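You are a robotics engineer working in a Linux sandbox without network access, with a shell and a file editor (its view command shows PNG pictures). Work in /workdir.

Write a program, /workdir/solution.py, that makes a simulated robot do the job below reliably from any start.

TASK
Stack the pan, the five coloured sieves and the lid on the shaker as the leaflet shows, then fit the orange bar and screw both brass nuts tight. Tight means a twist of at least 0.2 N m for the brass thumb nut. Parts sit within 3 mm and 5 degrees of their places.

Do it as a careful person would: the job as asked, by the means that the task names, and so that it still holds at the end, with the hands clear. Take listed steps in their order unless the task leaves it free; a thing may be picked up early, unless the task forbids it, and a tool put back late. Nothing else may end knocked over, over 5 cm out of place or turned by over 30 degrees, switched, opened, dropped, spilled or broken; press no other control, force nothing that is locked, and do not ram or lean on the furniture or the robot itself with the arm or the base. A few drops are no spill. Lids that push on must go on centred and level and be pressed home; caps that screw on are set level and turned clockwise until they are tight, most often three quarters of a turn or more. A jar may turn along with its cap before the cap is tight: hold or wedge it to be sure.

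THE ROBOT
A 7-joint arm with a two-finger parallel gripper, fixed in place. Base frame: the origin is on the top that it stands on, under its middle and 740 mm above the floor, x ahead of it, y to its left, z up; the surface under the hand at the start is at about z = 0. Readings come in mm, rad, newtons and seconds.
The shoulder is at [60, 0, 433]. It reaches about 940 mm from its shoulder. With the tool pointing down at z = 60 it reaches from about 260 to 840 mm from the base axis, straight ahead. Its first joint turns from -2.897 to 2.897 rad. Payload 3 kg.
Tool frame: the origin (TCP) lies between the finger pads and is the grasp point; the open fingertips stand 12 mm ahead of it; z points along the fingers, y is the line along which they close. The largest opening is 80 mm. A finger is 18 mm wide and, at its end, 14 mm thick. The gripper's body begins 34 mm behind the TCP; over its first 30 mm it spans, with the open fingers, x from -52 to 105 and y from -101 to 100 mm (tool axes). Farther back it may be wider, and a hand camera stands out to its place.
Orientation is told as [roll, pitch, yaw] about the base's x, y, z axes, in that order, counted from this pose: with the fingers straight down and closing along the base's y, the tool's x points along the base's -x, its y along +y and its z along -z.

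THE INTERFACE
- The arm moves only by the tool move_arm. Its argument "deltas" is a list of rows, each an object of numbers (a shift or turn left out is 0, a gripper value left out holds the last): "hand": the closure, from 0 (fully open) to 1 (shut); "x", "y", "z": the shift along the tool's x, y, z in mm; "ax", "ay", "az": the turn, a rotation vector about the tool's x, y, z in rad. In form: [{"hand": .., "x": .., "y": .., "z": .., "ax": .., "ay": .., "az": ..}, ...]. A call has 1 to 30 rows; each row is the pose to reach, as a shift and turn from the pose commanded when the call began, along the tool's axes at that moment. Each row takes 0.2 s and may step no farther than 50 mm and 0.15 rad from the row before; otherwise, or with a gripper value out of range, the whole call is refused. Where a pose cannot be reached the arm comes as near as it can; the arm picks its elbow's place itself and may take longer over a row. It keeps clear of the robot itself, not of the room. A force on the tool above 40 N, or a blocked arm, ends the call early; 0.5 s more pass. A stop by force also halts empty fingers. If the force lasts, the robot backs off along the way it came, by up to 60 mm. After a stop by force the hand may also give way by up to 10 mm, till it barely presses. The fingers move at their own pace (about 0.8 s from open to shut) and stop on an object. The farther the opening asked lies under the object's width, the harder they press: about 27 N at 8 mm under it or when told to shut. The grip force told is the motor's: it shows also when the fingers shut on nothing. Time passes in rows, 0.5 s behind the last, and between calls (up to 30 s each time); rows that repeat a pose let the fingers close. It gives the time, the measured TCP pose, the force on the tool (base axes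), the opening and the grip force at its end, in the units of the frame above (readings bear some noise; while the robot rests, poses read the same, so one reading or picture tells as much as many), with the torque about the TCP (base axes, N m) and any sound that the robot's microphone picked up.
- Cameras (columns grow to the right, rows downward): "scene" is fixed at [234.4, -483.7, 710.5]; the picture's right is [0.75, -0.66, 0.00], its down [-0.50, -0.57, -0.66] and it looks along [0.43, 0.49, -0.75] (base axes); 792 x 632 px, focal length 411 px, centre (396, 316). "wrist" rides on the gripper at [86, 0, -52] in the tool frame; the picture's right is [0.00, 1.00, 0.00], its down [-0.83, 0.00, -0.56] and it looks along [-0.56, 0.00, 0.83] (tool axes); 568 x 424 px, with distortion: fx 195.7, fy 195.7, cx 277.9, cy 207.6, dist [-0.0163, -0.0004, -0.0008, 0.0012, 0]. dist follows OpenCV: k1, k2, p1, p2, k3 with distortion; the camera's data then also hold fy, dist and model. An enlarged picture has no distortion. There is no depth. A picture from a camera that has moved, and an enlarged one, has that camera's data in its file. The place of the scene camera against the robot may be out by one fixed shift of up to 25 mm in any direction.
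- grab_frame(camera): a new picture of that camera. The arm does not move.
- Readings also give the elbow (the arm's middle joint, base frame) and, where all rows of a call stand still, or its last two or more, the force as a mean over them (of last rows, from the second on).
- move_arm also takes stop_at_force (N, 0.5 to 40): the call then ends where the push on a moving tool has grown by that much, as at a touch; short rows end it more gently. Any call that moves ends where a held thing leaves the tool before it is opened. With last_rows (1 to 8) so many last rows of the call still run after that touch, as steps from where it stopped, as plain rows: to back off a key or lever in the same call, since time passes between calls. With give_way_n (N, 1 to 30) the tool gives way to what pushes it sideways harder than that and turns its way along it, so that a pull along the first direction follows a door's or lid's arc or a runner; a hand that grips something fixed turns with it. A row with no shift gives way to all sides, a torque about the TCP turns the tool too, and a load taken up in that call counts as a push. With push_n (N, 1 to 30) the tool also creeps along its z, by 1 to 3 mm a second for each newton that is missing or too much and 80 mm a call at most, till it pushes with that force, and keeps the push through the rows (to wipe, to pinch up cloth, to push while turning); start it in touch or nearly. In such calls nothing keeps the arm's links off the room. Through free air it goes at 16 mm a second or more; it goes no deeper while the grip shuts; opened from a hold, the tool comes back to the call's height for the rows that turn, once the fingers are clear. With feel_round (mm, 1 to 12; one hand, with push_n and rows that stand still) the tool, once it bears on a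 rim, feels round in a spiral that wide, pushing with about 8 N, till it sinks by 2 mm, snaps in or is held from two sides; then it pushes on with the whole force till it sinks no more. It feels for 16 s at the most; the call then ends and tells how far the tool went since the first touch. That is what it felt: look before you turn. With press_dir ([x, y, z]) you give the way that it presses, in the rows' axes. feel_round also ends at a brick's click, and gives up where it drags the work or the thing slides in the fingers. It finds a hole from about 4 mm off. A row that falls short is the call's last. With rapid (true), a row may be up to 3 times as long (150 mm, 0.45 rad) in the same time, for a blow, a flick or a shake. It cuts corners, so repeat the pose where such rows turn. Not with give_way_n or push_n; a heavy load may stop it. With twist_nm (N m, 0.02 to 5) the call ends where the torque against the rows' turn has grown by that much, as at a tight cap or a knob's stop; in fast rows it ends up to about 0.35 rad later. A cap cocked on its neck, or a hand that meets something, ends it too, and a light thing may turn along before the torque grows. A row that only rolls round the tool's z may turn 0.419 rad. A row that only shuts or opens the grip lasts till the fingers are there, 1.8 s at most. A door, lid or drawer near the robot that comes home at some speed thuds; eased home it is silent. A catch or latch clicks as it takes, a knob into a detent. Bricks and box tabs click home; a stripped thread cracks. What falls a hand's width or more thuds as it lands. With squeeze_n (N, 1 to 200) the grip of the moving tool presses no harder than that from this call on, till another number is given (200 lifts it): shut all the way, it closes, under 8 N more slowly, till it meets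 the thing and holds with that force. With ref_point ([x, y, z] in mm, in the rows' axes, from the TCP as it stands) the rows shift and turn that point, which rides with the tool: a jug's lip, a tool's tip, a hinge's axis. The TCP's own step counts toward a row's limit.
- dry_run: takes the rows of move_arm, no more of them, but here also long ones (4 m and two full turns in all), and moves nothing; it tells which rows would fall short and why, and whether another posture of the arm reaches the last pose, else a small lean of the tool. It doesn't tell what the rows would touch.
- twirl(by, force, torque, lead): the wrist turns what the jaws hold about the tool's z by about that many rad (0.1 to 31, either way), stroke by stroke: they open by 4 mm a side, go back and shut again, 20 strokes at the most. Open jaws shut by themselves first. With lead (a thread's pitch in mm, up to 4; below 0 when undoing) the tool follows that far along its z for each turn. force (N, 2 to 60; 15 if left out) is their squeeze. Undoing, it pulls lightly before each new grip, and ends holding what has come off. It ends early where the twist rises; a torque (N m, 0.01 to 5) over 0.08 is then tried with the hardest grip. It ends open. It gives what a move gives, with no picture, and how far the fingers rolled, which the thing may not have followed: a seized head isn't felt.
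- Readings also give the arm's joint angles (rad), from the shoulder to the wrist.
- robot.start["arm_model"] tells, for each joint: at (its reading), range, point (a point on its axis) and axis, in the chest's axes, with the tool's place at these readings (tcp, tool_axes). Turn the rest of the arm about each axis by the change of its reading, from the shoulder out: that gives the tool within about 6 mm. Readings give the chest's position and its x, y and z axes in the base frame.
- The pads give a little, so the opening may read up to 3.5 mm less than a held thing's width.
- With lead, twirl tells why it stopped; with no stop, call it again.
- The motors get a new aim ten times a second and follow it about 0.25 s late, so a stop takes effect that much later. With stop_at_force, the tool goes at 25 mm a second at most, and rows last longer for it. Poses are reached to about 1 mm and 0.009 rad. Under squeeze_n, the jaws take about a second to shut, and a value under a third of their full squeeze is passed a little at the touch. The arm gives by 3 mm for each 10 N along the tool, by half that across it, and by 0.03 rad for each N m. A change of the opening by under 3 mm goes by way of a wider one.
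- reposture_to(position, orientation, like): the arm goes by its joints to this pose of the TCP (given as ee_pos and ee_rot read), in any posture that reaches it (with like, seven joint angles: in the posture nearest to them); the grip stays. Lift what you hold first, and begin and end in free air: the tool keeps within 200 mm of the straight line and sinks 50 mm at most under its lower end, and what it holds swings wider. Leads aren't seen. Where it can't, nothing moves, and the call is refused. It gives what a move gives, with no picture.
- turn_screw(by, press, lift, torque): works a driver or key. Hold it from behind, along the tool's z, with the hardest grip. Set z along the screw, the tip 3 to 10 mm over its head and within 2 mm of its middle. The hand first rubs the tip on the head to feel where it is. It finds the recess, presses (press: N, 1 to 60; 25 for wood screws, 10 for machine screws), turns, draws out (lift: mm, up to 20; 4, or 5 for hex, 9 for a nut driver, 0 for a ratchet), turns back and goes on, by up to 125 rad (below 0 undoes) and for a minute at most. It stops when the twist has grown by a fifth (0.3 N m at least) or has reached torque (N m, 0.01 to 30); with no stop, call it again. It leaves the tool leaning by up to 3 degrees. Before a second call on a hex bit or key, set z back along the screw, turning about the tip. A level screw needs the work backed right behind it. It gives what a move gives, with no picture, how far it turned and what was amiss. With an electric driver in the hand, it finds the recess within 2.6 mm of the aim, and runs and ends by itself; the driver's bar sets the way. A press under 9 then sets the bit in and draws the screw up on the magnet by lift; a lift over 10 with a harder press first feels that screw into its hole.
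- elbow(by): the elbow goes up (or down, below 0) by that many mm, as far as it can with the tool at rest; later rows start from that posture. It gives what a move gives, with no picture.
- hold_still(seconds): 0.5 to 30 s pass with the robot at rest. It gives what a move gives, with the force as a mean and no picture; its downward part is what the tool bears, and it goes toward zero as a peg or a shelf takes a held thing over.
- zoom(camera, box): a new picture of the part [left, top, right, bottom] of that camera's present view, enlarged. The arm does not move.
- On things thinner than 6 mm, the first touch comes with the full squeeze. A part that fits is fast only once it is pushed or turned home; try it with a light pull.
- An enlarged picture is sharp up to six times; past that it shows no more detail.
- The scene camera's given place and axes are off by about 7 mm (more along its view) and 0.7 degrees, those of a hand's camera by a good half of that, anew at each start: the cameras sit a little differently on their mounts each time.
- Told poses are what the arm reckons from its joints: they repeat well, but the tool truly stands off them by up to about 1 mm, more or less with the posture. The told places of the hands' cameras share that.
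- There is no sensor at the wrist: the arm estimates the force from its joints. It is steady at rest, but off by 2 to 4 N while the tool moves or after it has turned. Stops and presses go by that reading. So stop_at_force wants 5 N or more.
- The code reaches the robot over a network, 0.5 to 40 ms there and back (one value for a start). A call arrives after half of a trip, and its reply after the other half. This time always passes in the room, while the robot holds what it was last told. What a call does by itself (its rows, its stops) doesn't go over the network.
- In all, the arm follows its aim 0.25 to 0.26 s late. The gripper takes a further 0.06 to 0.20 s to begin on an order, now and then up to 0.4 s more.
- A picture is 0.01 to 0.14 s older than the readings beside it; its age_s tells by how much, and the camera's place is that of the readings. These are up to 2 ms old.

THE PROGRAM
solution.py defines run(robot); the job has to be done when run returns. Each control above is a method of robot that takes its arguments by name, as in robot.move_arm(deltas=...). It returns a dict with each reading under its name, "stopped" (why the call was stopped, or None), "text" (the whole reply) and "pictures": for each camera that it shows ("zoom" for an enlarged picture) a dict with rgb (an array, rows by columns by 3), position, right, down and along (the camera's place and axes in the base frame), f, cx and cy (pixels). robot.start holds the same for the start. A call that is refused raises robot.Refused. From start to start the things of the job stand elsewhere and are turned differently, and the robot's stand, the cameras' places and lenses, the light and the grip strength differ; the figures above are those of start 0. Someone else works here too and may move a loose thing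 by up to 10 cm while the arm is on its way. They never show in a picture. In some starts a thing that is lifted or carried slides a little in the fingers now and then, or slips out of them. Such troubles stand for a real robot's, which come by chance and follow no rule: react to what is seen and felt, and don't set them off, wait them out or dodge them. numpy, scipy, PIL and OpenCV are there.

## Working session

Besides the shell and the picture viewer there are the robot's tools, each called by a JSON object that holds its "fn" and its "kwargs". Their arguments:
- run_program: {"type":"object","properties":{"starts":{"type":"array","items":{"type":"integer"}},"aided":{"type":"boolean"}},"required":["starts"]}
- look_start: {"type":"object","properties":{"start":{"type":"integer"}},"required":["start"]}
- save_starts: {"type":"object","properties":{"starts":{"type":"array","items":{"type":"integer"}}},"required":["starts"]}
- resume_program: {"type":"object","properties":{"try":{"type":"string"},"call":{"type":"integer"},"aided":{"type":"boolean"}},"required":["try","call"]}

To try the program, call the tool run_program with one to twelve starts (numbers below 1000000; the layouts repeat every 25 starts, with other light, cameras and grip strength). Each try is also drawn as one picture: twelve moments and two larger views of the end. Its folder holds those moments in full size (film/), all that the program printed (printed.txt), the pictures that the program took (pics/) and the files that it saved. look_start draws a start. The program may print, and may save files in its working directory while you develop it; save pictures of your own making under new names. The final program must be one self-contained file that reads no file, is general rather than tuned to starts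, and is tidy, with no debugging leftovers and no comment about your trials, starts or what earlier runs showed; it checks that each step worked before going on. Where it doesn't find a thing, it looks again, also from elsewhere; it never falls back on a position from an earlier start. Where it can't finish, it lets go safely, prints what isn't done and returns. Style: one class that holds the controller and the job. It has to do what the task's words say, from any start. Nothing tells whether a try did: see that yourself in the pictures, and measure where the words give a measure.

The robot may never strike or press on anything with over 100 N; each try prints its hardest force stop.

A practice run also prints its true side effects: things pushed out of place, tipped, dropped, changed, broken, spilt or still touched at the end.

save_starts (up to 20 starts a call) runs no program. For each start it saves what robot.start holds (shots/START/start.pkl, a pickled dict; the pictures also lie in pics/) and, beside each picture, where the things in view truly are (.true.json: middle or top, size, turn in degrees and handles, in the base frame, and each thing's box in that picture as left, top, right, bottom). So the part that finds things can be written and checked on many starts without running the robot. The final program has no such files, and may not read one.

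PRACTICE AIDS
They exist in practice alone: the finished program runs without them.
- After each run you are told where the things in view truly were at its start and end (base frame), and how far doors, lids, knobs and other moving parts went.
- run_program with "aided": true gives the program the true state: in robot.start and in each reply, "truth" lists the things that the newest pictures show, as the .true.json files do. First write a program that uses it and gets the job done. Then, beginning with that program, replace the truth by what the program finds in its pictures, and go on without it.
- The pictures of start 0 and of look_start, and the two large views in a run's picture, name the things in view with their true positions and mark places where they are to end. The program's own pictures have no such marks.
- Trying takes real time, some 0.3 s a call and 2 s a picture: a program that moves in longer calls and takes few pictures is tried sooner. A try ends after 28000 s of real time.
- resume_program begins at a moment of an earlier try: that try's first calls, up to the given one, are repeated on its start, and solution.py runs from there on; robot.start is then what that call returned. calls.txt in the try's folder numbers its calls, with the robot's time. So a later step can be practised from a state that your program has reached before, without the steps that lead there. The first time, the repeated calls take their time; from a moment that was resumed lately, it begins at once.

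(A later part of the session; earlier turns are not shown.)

```bash
cd /workdir/dev && sed -n 1,400p s3_job.py
```

```text
# ------------------------------------------------------------------------------------- the job

Setback = RuntimeError  # a step didn't work out and may be tried again
ATTEMPTS = 12
FIRM_GRIP, LIGHT_GRIP = 33, 15  # N
STROKE_START = -3.3     # the last joint's angle at which each stroke on a nut begins
SWINGS = (0, 0.15, -0.15, 0.3, -0.3, 0.5, -0.5, 0.75, -0.75)
# Tool places (x, y, z, yaw) in the shaker's frame from which the wrist camera overlooks the bench.
LOOKOUTS = [(0, -100, 420, 1.57), (60, 0, 330, 3.14), (0, 60, 400, -1.9), (0, 0, 330, 0.3)]


class SieveStacker:
    """Controls the robot and does the job."""

    def __init__(self, robot):
        self.robot = robot
        self.held = None       # the part in the hand; its pose is in the tool frame
        self.loose = []        # the parts known to lie about
        self.fitted = []       # the parts that sit in their places
        self.shunned = []      # postures to which no way was found
        self.shaker = None
        self.drift = np.zeros(2)  # how far the stack's axis is off for each mm below the studs
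        self.fixtures = STAND  # balls that the arm must keep clear of
        self.leaflet = self.clutter = np.zeros((0, 4))
        self.note(robot.start)
        self.lens = make_view(robot.start["pictures"]["wrist"])
        self.mount = self.told_mount = inverse(self.tool) @ camera_pose(self.lens)

    # --- moving

    def note(self, reply, may_stop=False):
        """Keeps a reply's readings and tells whether the call was stopped."""
        self.tool = shift(*reply["ee_pos"])
        self.tool[:3, :3] = Rotation.from_euler("xyz", reply["ee_rot"]).as_matrix()
        self.tool = self.tool @ FINGERS_DOWN
        self.joints = np.array(reply["joint angles"])
        self.opening = reply["gripper_width"]
        self.twist = reply["ft_torque"][2]
        stopped = reply["stopped"]
        if self.held and (self.opening < 0.5 or "left the tool" in (stopped or "")):
            name, self.held = self.held.name, None
            raise Setback(f"the {name} slipped out of the fingers")
        if stopped and not may_stop:
            raise Setback(stopped)
        return bool(stopped)

    def move(self, goal, pace=25.0, **guard):
        """Takes the tool straight to the goal, pace mm a row; tells whether the guard ended it."""
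        step = step_between(self.tool, goal)
        count = min(30, int(max(np.linalg.norm(step[:3]) / pace,
                                np.linalg.norm(step[3:]) * 200 / pace)) + 1)
        rows = [dict(zip(("x", "y", "z", "ax", "ay", "az"), (step * i / count).tolist()))
                for i in range(1, count + 1)]
        stopped = self.note(self.robot.move_arm(deltas=rows, **guard), may_stop=bool(guard))
        if not stopped and distance(self.tool, goal) > 12:
            raise Setback("the arm fell short of its goal")
        return stopped

    def ease_down(self, goal):
        """Comes down to the goal in stages, each of which corrects the error of the last."""
        for height in (10, 6, 3, 0):
            if self.move(shift(z=height) @ goal, pace=4, stop_at_force=9):
                raise Setback("the hand met something on its way down")

    def roll(self, angle, sink=0.0):
        """Rolls the hand about its axis while it sinks by so much."""
        count = int(abs(angle) / 0.4) + 1
        rows = [{"az": angle * i / count, "z": sink * i / count} for i in range(1, count + 1)]
        self.note(self.robot.move_arm(deltas=rows), may_stop=True)

    def set_fingers(self, opening, squeeze=200):
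        rows = [{"hand": 1 - opening / 80}] * 3
        self.note(self.robot.move_arm(deltas=rows, squeeze_n=squeeze))

    def travel(self, goal):
        """Takes the arm through free air to a posture."""
        for joints in self.route(goal):
            tool = link_poses(joints)[6]
            angles = Rotation.from_matrix((tool @ FINGERS_DOWN)[:3, :3]).as_euler("xyz")
            self.note(self.robot.reposture_to(
                position=tool[:3, 3].tolist(), orientation=angles.tolist(), like=joints.tolist()))

    # --- planning

    def obstacles(self, apart_from=None):
        return np.concatenate([self.fixtures, self.leaflet] + [
            bulk(part) for part in self.loose + self.fitted if part is not apart_from])

    def plan(self, ways, opening, apart_from=None):
        """The best of some ways, with the posture in which to begin it; None if none is clear.

        A way is a cost and the tool poses that lead in straight lines up to the work.
        """
        body, balls = make_body(opening), self.obstacles(apart_from)
        is_finger = np.arange(len(body.links)) < 4
        floor, comfort = np.where(is_finger, -20, 0), np.where(is_finger, 10, 20)

        def crowding(path):
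            gaps = np.min([clearances(body, joints, balls, floor) for joints in path], 0)
            if gaps.min() < 2 or not within_range(np.array(path)):
                return np.inf
            near = cdist(self.clutter[:, :3], link_poses(path[0])[6:, :3, 3])[:, 0] < 140
            if near.any():
                gaps = np.minimum(gaps, clearances(body, path[0], self.clutter[near], floor))
            return ((comfort - gaps).clip(0) ** 2 / comfort).sum()

        best = SimpleNamespace(cost=np.inf)
        trials = [(cost + 10 * abs(swing), poses, swing) for cost, poses in ways for swing in SWINGS]
        for least, poses, swing in sorted(trials, key=lambda trial: trial[0]):
            if least > best.cost - 1:
                break
            for joints in postures(poses[-1], swing):
                slack = np.minimum(joints - JOINT_LOW, JOINT_HIGH - joints)
                cost = (least + abs(joints - self.joints).sum() / 2 + 6 * joints[2] ** 2
                        + 20 * (0.2 - slack).clip(0).sum())
                if cost + crowding([joints]) >= best.cost:
                    continue
                path = [joints]
                for pose in poses[-2::-1]:
                    path += follow(path[-1], pose)
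                cost += crowding(path) + 2 * abs(np.diff(path, axis=0)).sum()
                cost += 40 * sum(abs(path[-1] - other).max() < 0.4 for other in self.shunned)
                if cost < best.cost and distance(link_poses(path[-1])[6], poses[0]) < 1:
                    best = SimpleNamespace(cost=cost, poses=poses, joints=path[-1])
        return best if best.cost < np.inf else None

    def waypoints(self, goal):
        """Postures through which the arm might go from where it is to the goal."""
        points = []
        for end, height in itertools.product((self.joints, goal), (130, 220, 320)):
            tool = link_poses(end)[6]
            if tool[2, 3] < height:
                points.append(follow(end, shift(z=height - tool[2, 3]) @ tool)[-1])
        if self.shaker is not None:
            for place in lattice(span(250, 125), [-240, -130, 0, 130], [110, 200, 320]):
                for joints in postures(self.shaker @ shift(*place) @ turn(z=2) @ FINGERS_DOWN, 0):
                    points += [np.r_[joints[:6], end[6]] for end in (self.joints, goal)]
        return [joints for joints in points if within_range(joints)]

    def leg_costs(self, nodes):
        """The cost of each leg between postures; a load is best carried low and over bare bench."""
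        shares = np.linspace(0, 1, 7)[:, None, None, None]
        tools = link_poses(nodes[:, None] * (1 - shares) + nodes * shares)[6]
        places = tools[..., :3, 3]
        bow = np.linalg.norm(places - places[0] * (1 - shares) - places[-1] * shares, axis=-1)
        sag = np.minimum(places[0, ..., 2], places[-1, ..., 2]) - places[..., 2]
        risk = np.ones(bow.shape)
        if self.held:
            places = (tools @ self.held.pose[:, 3])[..., :3]
            x, y, z = np.moveaxis(apply(inverse(self.shaker), places), -1, 0)
            risk += z / 150 + 6 * ((abs(x) < 150) & (abs(y) < 110))
            for part in self.loose:
                risk += np.linalg.norm(places[..., :2] - part.pose[:2, 3], axis=-1) < 70
        lengths = np.linalg.norm(np.diff(places, axis=0), axis=-1)
        costs = (lengths * (risk[1:] + risk[:-1]) / 2).sum(0) + 40 * cdist(nodes, nodes) + 150
        return np.where((bow.max(0) < 150) & (sag.max(0) < 35), costs, np.inf)

    def route(self, goal):
        """The postures by which the arm gets to the goal without touching anything."""
        body, balls = make_body(self.opening, self.held), self.obstacles()
        levers = np.array([700, 700, 400, 500, 250, 250, 110])

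        def gaps(joints):
            return clearances(body, joints, balls, SHAPES["sieve"]["height"])

        needed = np.minimum(np.minimum(gaps(self.joints), gaps(goal)) - 2, 14)

        def is_clear(*ends):
            count = int(np.linalg.norm((ends[-1] - ends[0]) * levers) / 14) + 1
            return all((gaps(joints) >= needed).all()
                       for joints in np.linspace(ends[0], ends[-1], count))

        nodes = np.array([self.joints, goal] + list(filter(is_clear, self.waypoints(goal))))
        costs = self.leg_costs(nodes)
        while True:
            totals, onward = dijkstra(costs, indices=1, return_predecessors=True)
            if np.isinf(totals[0]):
                self.shunned.append(goal)
                raise Setback("there is no clear way for the arm")
            stops = [0]
            while stops[-1] != 1:
                stops.append(onward[stops[-1]])
            blocked = next((leg for leg in zip(stops, stops[1:])
                            if not is_clear(*nodes[list(leg)])), None)
            if blocked is None:
                return nodes[stops[1:]]
            costs[blocked] = costs[blocked[::-1]] = np.inf

    def plan_delivery(self, shape, in_hand, seat):
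        """How to bring a part in from the side, over its seat and down on it."""
        if tilt_of(in_hand @ FINGERS_DOWN) > 0.7:
            return None
        ways = []
        for spin, side in itertools.product(same_looks(shape), (-1, 1)):
            work = seat @ spin @ inverse(in_hand)
            above = shift(z=max(30, shape["overlap"] + 18)) @ work
            gate = shift(*self.shaker[:3, 1] * side * 125) @ above
            behind = max(0, apply(inverse(self.shaker), gate[:3, 3])[1] + 125)
            ways.append((behind / 50, [gate, above, work]))
        return self.plan(ways, shape["gape"])

    def plan_grasp(self, part, seat):
        """How to take hold of a part, if possible in a way that lets it go straight to its seat."""
        ways = []
        for x, y, z in part.shape["grips"]:
            delivery = self.plan_delivery(part.shape, inverse(fingertips_at(x, y, z)), seat)
            onward = min(delivery.cost, 40) if delivery else 40
            places = [spin @ shift(x, y, z) for spin in same_looks(part.shape, part.rest)]
            ways += approaches(part, places, onward + abs(x) / 3)
        return self.plan(ways, part.shape["gape"], part)

    def plan_press(self, part):
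        """How to put the shut fingers on top of a part."""
        (length, width), y, ways = part.shape["half"], part.shape["grips"][0][1], []
        for x in span(length - width, 40):
            places = [shift(x, y, part.shape["height"]) @ turn(z=yaw) for yaw in span(3, 0.3)]
            ways += approaches(part, places, abs(x) / 3)
        return self.plan(ways, 0, part)

    def plan_slide(self, part, touch):
        """A shift by which a hand at the touch pose can draw a part straight to a free spot."""
        own, things = bulk(part)[:, :2], np.concatenate([self.obstacles(part), self.clutter])
        for _, spot in self.free_spots(part.shape, part.pose):
            pull = (spot - part.pose)[:2, 3]
            room = [(cdist(own + pull * share, things[:, :2]) - things[:, 3]).min()
                    for share in np.linspace(0, 1, int(np.hypot(*pull) / 15) + 2)]
            if (min(room) > min(room[0] - 1, 12)
                    and self.plan([(0, [touch, shift(*pull) @ touch])], 0, part)):
                return shift(*pull)
        return None

    def free_spots(self, shape, near):
        """Places on the bare bench, with their costs, where a part is easy to get at."""
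        spots = apply(self.shaker, lattice(span(260, 20), span(260, 20), 0))
        things = np.concatenate([self.obstacles(), self.clutter])
        room = cdist(spots[:, :2], things[:, :2]).min(1) - shape["half"][0]
        reach = np.linalg.norm(spots[:, :2] - SHOULDER[:2], axis=1)
        costs = (abs(reach - 520) / 30 + (70 - room).clip(0) / 4
                 + np.linalg.norm(spots - near[:3, 3], axis=1) / 30)
        return [(costs[i], shift(*spots[i])) for i in np.argsort(costs) if room[i] > 15]

    # --- looking

    def mounted(self, view, tool):
        view.tool = tool
        place_camera(view, tool @ self.mount)
        return view

    def enlarge(self, box):
        reply = self.robot.zoom(camera="wrist", box=[int(edge) for edge in box])
        view = make_view(reply["pictures"]["zoom"])
        tool = camera_pose(view) @ inverse(self.told_mount)
        tool[:3, 3] = self.tool[:3, 3]
        view.hand = [(np.array(low) - 1.0, np.array(high) + 1.0)
                     for _, low, high, _ in finger_blocks(self.opening) + ARM_BLOCKS[:1]]
        return self.mounted(view, tool)

    def look(self, points):
        """An enlarged wrist picture that takes in the points."""
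        pixels = project(self.mounted(self.lens, self.tool), points)
        size = np.array(self.lens.rgb.shape[1::-1])
        low, high = pixels.min(0).clip(0, size), pixels.max(0).clip(0, size)
        half = size * np.clip(((high - low) / size).max(), 1 / 6, 1) / 2
        middle = ((low + high) / 2).clip(half, size - half)
        return self.enlarge(np.r_[middle - half, middle + half])

    def panorama(self):
        """A sharp picture of all that the wrist camera sees ahead of the fingers."""
        return stitched([self.enlarge([left, top, left + 190, top + 142])
                         for top in (0, 126) for left in (189, 11, 367)])

    def measure(self, name, expected, sideways, upward, tilt, on_studs=False):
        """A part's pose, if a new picture shows it within this leeway of the expected one."""
        shape = SHAPES[form_of(name)]
        x, y = np.add(shape["half"], sideways)
        view = self.look(apply(expected, lattice([-x, x], [-y, y], [0, shape["height"]])))
        pose, quality = locate(dict(shape, holes=[]) if on_studs else shape, view, expected,
                               leeway(shape, sideways, upward, tilt))
        return pose if quality > LEAST_QUALITY else None

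    def examine(self, part):
        """A part as a new picture shows it, if it lies in any way about where expected."""
        x, y = np.add(part.shape["half"], 12)
        view = self.look(apply(footing(part), lattice([-x, x], [-y, y], [0, 30])))
        part = scrutinize(part, view)
        like = identify(form_of(part.name), part.pose, view, self.unfitted())
        return part if part.doubt < 1 - LEAST_QUALITY and like and like.name == part.name else None

    def measure_held(self, on_studs=False):
        """Sees how the held part sits in the fingers."""
        for slide, tilt in ((5, 0.08), (12, 0.3), (18, 0.7)):
            pose = self.measure(self.held.name, self.tool @ self.held.pose, slide, slide, tilt,
                                on_studs)
            if pose is not None:
                self.held.pose = inverse(self.tool) @ pose
                return pose
            self.note(self.robot.hold_still(seconds=0.5))
        raise Setback(f"the {self.held.name} can't be made out in the fingers")

    def visit(self, x, y, z, yaw, yaw_leeway=0.9):
        """Takes the hand to a place in the shaker's frame; tells whether it can get there."""
        place = self.shaker @ shift(x, y, z)
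        way = self.plan([(12 * abs(extra), [place @ turn(z=yaw + extra) @ FINGERS_DOWN])
                         for extra in span(yaw_leeway, 0.15)], self.opening)
        if way:
            self.travel(way.joints)
        return bool(way)

    def seek_shaker(self):
        """Finds the shaker roughly, turning the arm to look round if need be."""
        scene = make_view(self.robot.grab_frame(camera="scene")["pictures"]["scene"])
        first = self.joints.copy()
        for swivel in (0, 0.7, -0.7, 1.4, -1.4):
            if swivel and within_range(first + np.eye(7)[0] * swivel):
                self.travel(first + np.eye(7)[0] * swivel)
            whole = self.enlarge([0, 0, *self.lens.rgb.shape[1::-1]])
            pose = find_shaker([whole, scene], np.zeros(3), 900)
            if pose is not None:
                return pose
        raise Setback("the shaker is nowhere to be seen")

    def set_shaker(self, pose):
        """Takes a pose for the shaker's, turned so that the robot stands on its -y side."""
        self.shaker = levelled(pose, 0) @ turn(z=np.pi * (apply(inverse(pose), SHOULDER)[1] > 0))
        self.fixtures = np.concatenate([STAND, shaker_bulk(self.shaker)])

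    def take_bearings(self):
        """Measures where the shaker stands and how the wrist camera sits on the hand."""
        self.set_shaker(self.seek_shaker())
        self.visit(*LOOKOUTS[0])
        view = self.look(apply(self.shaker, lattice([-110, 110], [-50, 50], [0, STUD_TOP])))
        closer = find_shaker([view], self.shaker[:3, 3], 180)
        if closer is not None:
            self.set_shaker(closer)
        views = [view]
        for x, rolls in ((-ROD_X, (-3.15, -1.58, 0, 1.57)), (ROD_X, (1.57, 0, -1.58, -3.15))):
            self.visit(x, 0, STUD_TOP + 38, yaw_of(inverse(self.shaker) @ self.tool @ FINGERS_DOWN))
            for angle in rolls:
                self.roll(angle - self.joints[6])
                extent = np.r_[ring(55, SEAT_Z, 8), ring(20, STUD_TOP, 8, x)]
                views.append(self.look(apply(self.shaker, extent)))
        result = calibrate(views, self.told_mount, self.shaker)
        if result is None:
            raise Setback("the shaker can't be made out well enough")
        self.mount = result[0]
        self.set_shaker(result[1] @ shift(z=STUD_TOP))

        # The arm's reckoning drifts with its posture, so the ring is measured from down there.
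        self.visit(0, -60, 90, np.pi / 2)
        view = self.look(apply(self.shaker, ring(50, SEAT_Z + 5, 8)))
        foot, quality = locate(SHAPES["shaker"], view, self.shaker, (4, 4, 0.5, 1e-4, 1e-4, 1e-4))
        if quality < LEAST_QUALITY:
            raise Setback("the shaker's ring isn't where it should be")
        self.drift = apply(inverse(self.shaker), foot[:3, 3])[:2] / (STUD_TOP - SEAT_Z)

    def survey(self):
        """Looks over the bench, from one lookout after another, until no part is missing."""
        area, sightings = (self.shaker, 520, 380), []
        wanted = Counter(self.unfitted())
        for lookout in LOOKOUTS:
            if not self.visit(*lookout):
                continue
            view = self.panorama()
            for part in find_parts(view, area, wanted):
                x, y, _ = abs(apply(inverse(self.shaker), part.pose[:3, 3]))
                if x > 100 or y > 60:
                    sightings.append(part)
            self.loose = distinct(sightings)
            grid, bare, covered = bench_map(view, area)
            if not len(self.leaflet):
                self.leaflet = leaflet_balls(grid, bare, covered, yaw_of(self.shaker))
            if lookout is LOOKOUTS[0]:
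                known = [shaker_bulk(self.shaker)] + list(map(bulk, self.loose + self.fitted))
                self.clutter = clutter_balls(grid, covered, view.eye, np.concatenate(known))
            if not wanted - Counter(part.name for part in self.loose):
                return

    def search(self, name):
        """Looks closely at all that might be a fallen part, and gives the likeliest, or None."""
        shape, found = SHAPES[form_of(name)], []
        for lookout in LOOKOUTS:
            if not self.visit(*lookout):
                continue
            for guess in part_guesses(shape, self.panorama(), (self.shaker, 520, 450), count=16):
                if not any(covers(other, guess[:3, 3], -5) for other in self.loose):
                    found += filter(None, [self.examine(make_part(name, guess))])
                if found and found[-1].doubt < 0.25:
                    return found[-1]
        return min(found, key=lambda part: part.doubt, default=None)

    # --- the steps of the job

    def seats(self):
        """The parts in the order of their fitting, each with its place."""
        places = [(name, 0, SEAT_Z + NEST_PITCH * level) for level, name in enumerate(STACK)]
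        places += [("bar", 0, BAR_Z), ("nut", -ROD_X, THREAD_START), ("nut", ROD_X, THREAD_START)]
        return [make_part(name, self.shaker @ shift(x, 0, z) @ shift(*self.drift * (STUD_TOP - z)))
                for name, x, z in places]

    def unfitted(self):
```

```bash
cd /workdir/dev && sed -n 401,800p s3_job.py; cat d2.py
```

```text
        return [part.name for part in self.seats()[len(self.fitted):]]

    def look_at_seat(self, target):
        """The part's pose if it lies on or near its seat, else None."""
        x, y, z = target.shape["grips"][0]
        way = self.plan_delivery(target.shape, inverse(fingertips_at(x, y, z + 20)), target.pose)
        if way is None:
            return None
        self.set_fingers(target.shape["gape"])
        self.travel(way.joints)
        self.move(way.poses[1], stop_at_force=8)
        pose = self.measure(target.name, shift(z=5) @ target.pose, 12, 10, 0.3, on_studs=True)
        self.move(way.poses[0])
        return pose

    def find(self, target):
        """Where the part for a seat is."""
        if all(part.name != target.name for part in self.loose):
            self.survey()
        for part in self.loose:
            if part.name == target.name:
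                return part
        pose = self.look_at_seat(target)
        part = self.search(target.name) if pose is None else make_part(target.name, pose)
        if part is None:
            raise Setback(f"the {target.name} is nowhere to be seen")
        return part

    def approach(self, part, planner):
        """Hovers over a part, planning anew until it is seen to lie as was thought.

        Gives the tool's poses above the part and at it, or None if the planner finds no way.
        """
        for _ in range(3):
            way = planner(part)
            if way is None:
                return None
            self.set_fingers(part.shape["gape"])
            self.travel(way.joints)
            seen, planned = self.examine(part), part.pose
            if seen is None:
                break
            vars(part).update(vars(seen))
            if (abs(step_between(planned, part.pose)) < [4, 4, 4, 0.04, 0.04, 0.04]).all():
                return list(part.pose @ inverse(planned) @ way.poses)
        self.shunned.append(way.joints)
        raise Setback(f"the {part.name} isn't where it was seen")

    def slide_clear(self, part):
        """Draws a part that the fingers can't get round to a free spot, under their tips."""
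        poses = self.approach(part, self.plan_press)
        pull = poses and self.plan_slide(part, poses[1])
        if pull is None:
            raise Setback(f"the hand can't get at the {part.name}")
        press = shift(z=-2.5) @ poses[1]
        self.set_fingers(0)
        self.ease_down(shift(z=6) @ press)
        self.move(press, pace=1.5)
        if self.move(pull @ press, stop_at_force=25):
            raise Setback(f"the {part.name} caught on something")
        part.pose = pull @ part.pose
        self.move(shift(z=HOVER) @ self.tool)

    def pick_up(self, part, seat):
        """Takes a part in the hand, unless it first has to be drawn clear of other things."""
        poses = self.approach(part, lambda seen: self.plan_grasp(seen, seat))
        if poses is None:
            self.slide_clear(part)
            return
        hover, work = poses
        near = shift(*(hover - work)[:3, 3] / 8) @ work
        if self.move(near, stop_at_force=8) or self.move(work, stop_at_force=8):
            raise Setback(f"the hand met something on its way to the {part.name}")
        self.set_fingers(0)
        if not max(0.5, part.shape["width"] - 4) < self.opening < part.shape["width"] + 4:
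            raise Setback(f"the fingers didn't close on the {part.name}")
        self.loose = [other for other in self.loose if other is not part]
        self.held = make_part(part.name, inverse(self.tool) @ part.pose)
        self.move(hover)

    def release(self):
        part, self.held = self.held, None
        self.set_fingers(part.shape["gape"])

    def set_down(self):
        """Puts the held part on a free spot of the bench, as nearly upright as the hand can."""
        part, ways = self.held, []
        lean = np.arctan2(part.pose[0, 2], -part.pose[2, 2])
        possible = np.clip(lean, min(LEANS), max(LEANS))

        def hand():
            return inverse(part.pose) if abs(lean - possible) < 0.15 else fingertips_at(
                0, 0, 2, possible)

        spots = self.free_spots(part.shape, self.tool)[:40:5]
        for (cost, spot), yaw in itertools.product(spots, span(3, 0.5)):
            work = spot @ turn(z=yaw) @ hand()
            ways.append((cost, [shift(z=HOVER) @ work, work]))
        way = self.plan(ways, part.shape["gape"])
        if way is None:
            raise Setback(f"there is no room to put the {part.name} down")
        spot = levelled(way.poses[-1] @ inverse(hand()), 0)
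        self.travel(way.joints)
        if lean == possible:
            self.measure_held()
        self.move(shift(z=8) @ spot @ hand(), stop_at_force=8)
        self.move(spot @ hand(), pace=1.5, stop_at_force=7)
        self.release()
        self.loose.insert(0, make_part(part.name, spot))
        self.move(shift(z=HOVER) @ self.tool)

    def lower_onto(self, target):
        """Lowers the held part into its seat, trying a little to each side if it catches."""
        overlap = target.shape["overlap"]
        for offset in np.r_[np.zeros((1, 3)), ring(1.1, 0, 4)]:
            self.measure_held()
            work = shift(*offset) @ target.pose @ inverse(self.held.pose)
            self.ease_down(shift(z=overlap + 2) @ work)
            self.move(shift(z=-0.3) @ work, pace=1.5, stop_at_force=9)
            if sits_at(self.measure_held(on_studs=True), target, play=overlap / 2):
                return
            self.move(shift(z=overlap + 12) @ work, pace=4)
        raise Setback(f"the {target.name} didn't go down into its place")

    def deliver(self, target, way):
        """Takes the held part along a planned way to its seat and leaves it there."""
        gate, above, work = way.poses
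        target.pose = work @ self.held.pose
        self.travel(way.joints)
        pose = self.measure_held()
        if tilt_of(pose) > 0.1 or distance(pose, gate @ inverse(work) @ target.pose) > 9:
            raise Setback(f"the {target.name} has shifted in the fingers")
        self.move(above)
        self.lower_onto(target)
        self.release()
        self.move(shift(z=30) @ self.tool)
        if not sits_at(self.measure(target.name, target.pose, 5, 5, 0.08, on_studs=True), target):
            raise Setback(f"the {target.name} doesn't sit in its place")
        if target.name in STACK:
            self.move(gate)

    def fit(self, target):
        """Fetches a part and puts it in its place, changing the grip on it if need be."""
        for _ in range(5):
            if not self.held:
                part = self.find(target)
                if sits_at(part.pose, target):
                    return
                self.pick_up(part, target.pose)
            if self.held:
                way = self.plan_delivery(target.shape, self.held.pose, target.pose)
                if way:
                    self.deliver(target, way)
                    return
                self.set_down()
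        raise Setback(f"no grip on the {target.name} lets it reach its place")

    def stroke(self, nut, angle, squeeze, steps=1):
        """Turns a nut clockwise, in steps.

        Gives the greatest twist felt, and whether the nut stood so fast that its knurls prised
        the fingers apart as they slid round it.
        """
        self.roll(STROKE_START - self.joints[6])
        grip = shift(*apply(nut.pose, nut.shape["grips"][0]) + [0, 0, 12])
        if distance(self.tool, grip) > 1.2:
            self.move(grip @ turn(z=yaw_of(self.tool @ FINGERS_DOWN)) @ FINGERS_DOWN, pace=4)
        sink = np.clip(nut.pose[2, 3] - NUT_Z, 0, THREAD_PITCH * angle / (2 * np.pi))
        twists, openings = [self.twist], []
        self.set_fingers(0, squeeze)
        for _ in range(steps):
            self.roll(angle / steps, sink / steps)
            twists.append(self.twist)
            openings.append(self.opening)
        self.set_fingers(nut.shape["gape"])
        nut.pose = shift(z=-sink) @ nut.pose
        # The reading drifts as the wrist rolls, so it counts from those with the fingers open.
        twist = (twists - np.linspace(twists[0], self.twist, steps + 1)).max()
        return twist, (openings - np.minimum.accumulate(openings)).max() > 0.4

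    def gauge(self, nut):
        """Sees how high a nut is on its stud."""
        pose = self.measure("nut", nut.pose, 1, 9, 0.01, on_studs=True)
        if pose is None:
            raise Setback("the nut can't be made out on its stud")
        nut.pose = levelled(nut.pose, max(pose[2, 3], NUT_Z))

    def tighten(self, nut):
        """Runs a nut down its stud and twists it until the fingers slide round it."""
        grip = shift(*nut.shape["grips"][0]) @ shift(z=12) @ FINGERS_DOWN
        works = [nut.pose @ spin @ grip for spin in same_looks(nut.shape)]
        way = self.plan([(0, [shift(z=30) @ work, work]) for work in works], nut.shape["gape"], nut)
        if way is None:
            raise Setback("the hand can't get at the nut to turn it")
        self.set_fingers(nut.shape["gape"])
        self.travel(way.joints)
        self.ease_down(way.poses[-1])
        while nut.pose[2, 3] > NUT_Z + 1:
            self.stroke(nut, 5.0, LIGHT_GRIP)
        rounds_fast = 0
        for _ in range(6):
            for _ in range(2):
                self.stroke(nut, 2.5, FIRM_GRIP)  # brisk strokes knock it tighter than slow ones
            twist, stood_fast = self.stroke(nut, 0.9, FIRM_GRIP, steps=12)
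            rounds_fast += stood_fast
            is_tight = stood_fast and (twist > 1.5 * NUT_TORQUE or rounds_fast == 4)
            if is_tight:
                break
        self.move(shift(z=35) @ self.tool)
        self.gauge(nut)
        if not is_tight or nut.pose[2, 3] > NUT_Z + 1.2:
            raise Setback("the nut isn't tight yet")

    def back_off(self):
        """Gets the hand out of whatever it was doing."""
        if not self.held:
            self.set_fingers(max(self.opening, min(self.opening + 12, 40)))
            self.loose = []
        if self.tool[2, 3] < STUD_TOP + 40:
            self.move(shift(z=40) @ self.tool)

    def persist(self, step, *arguments):
        """Tries a step until it works; tells whether it did."""
        self.shunned = []
        for _ in range(ATTEMPTS):
            try:
                step(*arguments)
                return True
            except (Setback, self.robot.Refused) as trouble:
                print(f"Setback: {trouble}")
            with suppress(Setback, self.robot.Refused):
                self.back_off()
        return False

    def withdraw(self):
        """Puts down whatever is in the hand and takes the hand clear of everything."""
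        if self.held:
            with suppress(Setback, self.robot.Refused):
                self.set_down()
        if self.held:
            self.move(shift(z=12 - self.tool[2, 3]) @ self.tool, stop_at_force=7)
            self.release()
        self.move(shift(z=80) @ self.tool)

    def work(self):
        """Does as much of the job as can be done, and says what is left."""
        if not self.persist(self.take_bearings):
            print("Nothing is done: the shaker wasn't found.")
            return
        undone = []
        for target in self.seats():
            if not self.persist(self.fit, target):
                undone += [f"the {name} isn't fitted" for name in self.unfitted()]
                break
            self.fitted.append(target)
            if target.name == "nut" and not self.persist(self.tighten, target):
                undone.append("a nut isn't tight")
        self.persist(self.withdraw)
        print(f"Not done: {', '.join(undone)}." if undone else "The stack is built and clamped.")


def run(robot):
    SieveStacker(robot).work()


import pickle, time, traceback, builtins, sys
np.set_printoptions(precision=2,suppress=True,linewidth=200)
OUT=open('out.txt','w'); LOG=[]; ME=[]
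def say(*a): builtins.print(f"{ME[0].t if ME else 0:6.1f}",*a,file=OUT,flush=True)
SEEN=Counter()
def print(*a):
    say('PRINT',*a); SEEN[str(a[0])]+=1
    if 'nowhere' in str(a[0]) or SEEN[str(a[0])]>3 and 'slipped' not in str(a[0]): raise KeyError('give up')
def rel(T):
    s=ME[0]; L=inverse(s.shaker)@T if s.shaker is not None else T
    return f"({L[0,3]:.1f},{L[1,3]:.1f},{L[2,3]:.1f}|z {L[0,2]:.3f},{L[1,2]:.3f},{L[2,2]:.1f}|x {np.degrees(np.arctan2(L[1,0],L[0,0])):.0f})"
_locate=locate; LAST=[None]
def locate(shape,view,expected,freedom):
    r=_locate(shape,view,expected,freedom); LAST[0]=r; return r
_scr=scrutinize; SC=[None]
def scrutinize(*a):
    SC[0]=_scr(*a); return SC[0]
class Dev(SieveStacker):
    t=0
    def note(self,reply,*a,**k):
        self.t=reply['time_s']; self.reply=reply
        try: return super().note(reply,*a,**k)
        finally:
            tx=reply['text']
            if reply['stopped'] or any(w in tx for w in('reach','leant','thud','crack','rolled')): say('  NOTE',sys._getframe(1).f_code.co_name,rel(self.tool) if ME else '',reply['force'],self.opening,'|'.join(l for l in tx.split('\n') if l.split(':')[0] not in reply or l.startswith(('stopped','sound')))[:260])
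    def enlarge(self,box):
        v=super().enlarge(box); d={k:x for k,x in vars(v).items() if k not in('slopes','rgb')}
        f=sys._getframe(1); names=[]
        while f: names.append(f.f_code.co_name); f=f.f_back
        d.update(rgb=v.rgb.astype(np.uint8),tag=[n for n in names if n in vars(SieveStacker) and n not in('look','measure','work','fit','persist')],mount=self.mount,opening=self.opening,t=self.t); LOG.append(d); return v
    def measure(self,name,expected,*a,**k):
        r=super().measure(name,expected,*a,**k); p,q=LAST[0]; LOG[-1].update(name=name,expected=expected,pose=p,quality=q,args=a)
        say('  meas',len(LOG)-1,'/'.join(LOG[-1]['tag'][:3]),name,f"q{q:.2f}",rel(p),'d',step_between(expected,p)[:3].round(1)); return r
    def plan(self,ways,*a,**k):
        t=time.time(); r=super().plan(ways,*a,**k); who=sys._getframe(1).f_code.co_name
        if who!='visit' and sys._getframe(2).f_code.co_name!='plan_grasp' or r is None: say(' plan',who,f"{time.time()-t:.1f}s",r and (f"{r.cost:.1f}",rel(r.poses[0]),rel(r.poses[-1]),str(r.joints)))
        return r
    def route(self,goal):
        t=time.time(); r=super().route(goal)
        if len(r)>1 or time.time()-t>2: say('  route',f"{time.time()-t:.1f}s",*[rel(link_poses(q)[6]) for q in r[:-1]])
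        return r
    def travel(self,goal):
        super().travel(goal); e=np.linalg.norm(link_poses(goal)[:,:3,3]-link_poses(self.joints)[:,:3,3],axis=1)
        if e.max()>8: say('  posture off',e.round(0),self.joints-goal)
    def survey(self,*a):
        t=time.time(); super().survey(*a); say(' survey',f"{time.time()-t:.1f}s",*[p.name+rel(p.pose).split('|')[0]+(f" tilt {tilt_of(p.pose):.2f}" if tilt_of(p.pose)>.02 else '')+')' for p in self.loose],'leaflet',apply(inverse(self.shaker),self.leaflet[:,:3].mean(0)).round() if len(self.leaflet) else None,'clutter',len(self.clutter))
    def move(self,goal,*a,**k):
        r=super().move(goal,*a,**k); who=sys._getframe(1).f_code.co_name
        if who in('lower_onto','slide_clear'): say('   mv',who,(step_between(goal,self.tool)*[1,1,1,1e3,1e3,1e3]).round(1),self.reply['force'],self.opening)
        return r
    def stroke(self,nut,angle,sq,steps=1):
        r=super().stroke(nut,angle,sq,steps)
        if steps>1: say('  stroke',angle,'%.2f%s'%(r[0],'+' if r[1] else '-'),rel(self.tool).split('|')[0])
        return r
    def pick_up(self,*a):
        super().pick_up(*a); self.grip=max(self.grip,self.reply['finger_force'])
    grip=0
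    def examine(self,part):
        r=super().examine(part); p=SC[0]; LOG[-1].update(name=part.name,expected=part.pose,pose=p.pose,quality=1-p.doubt)
        if r or sys._getframe(1).f_code.co_name!='search': say('  exam',len(LOG)-1,sys._getframe(1).f_code.co_name,part.name,f"q{1-p.doubt:.2f}",bool(r),rel(p.pose),'d',step_between(part.pose,p.pose)[:3].round(1))
        return r
    def take_bearings(self):
        super().take_bearings(); say(' bearings mount',step_between(self.told_mount,self.mount)*[1,1,1,1e3,1e3,1e3],'drift',self.drift*201,'q %.2f'%LAST[0][1],rel(LAST[0][0]))
    def fit(self,target):
        say('FIT',target.name); return super().fit(target)
def run(robot):
    s=Dev(robot); ME.append(s); t=time.time()
    try: s.work()
    except Exception: say('CRASH',traceback.format_exc())
    say('END grip',s.grip,'real',round(time.time()-t),'shaker',s.shaker[:2,3],np.degrees(yaw_of(s.shaker)).round(1))
    pickle.dump((s.shaker,LOG),open('log.pkl','wb'))
    pickle.dump({k:v for k,v in vars(s).items() if k not in('robot','lens','reply','view')},open('state.pkl','wb'))
```

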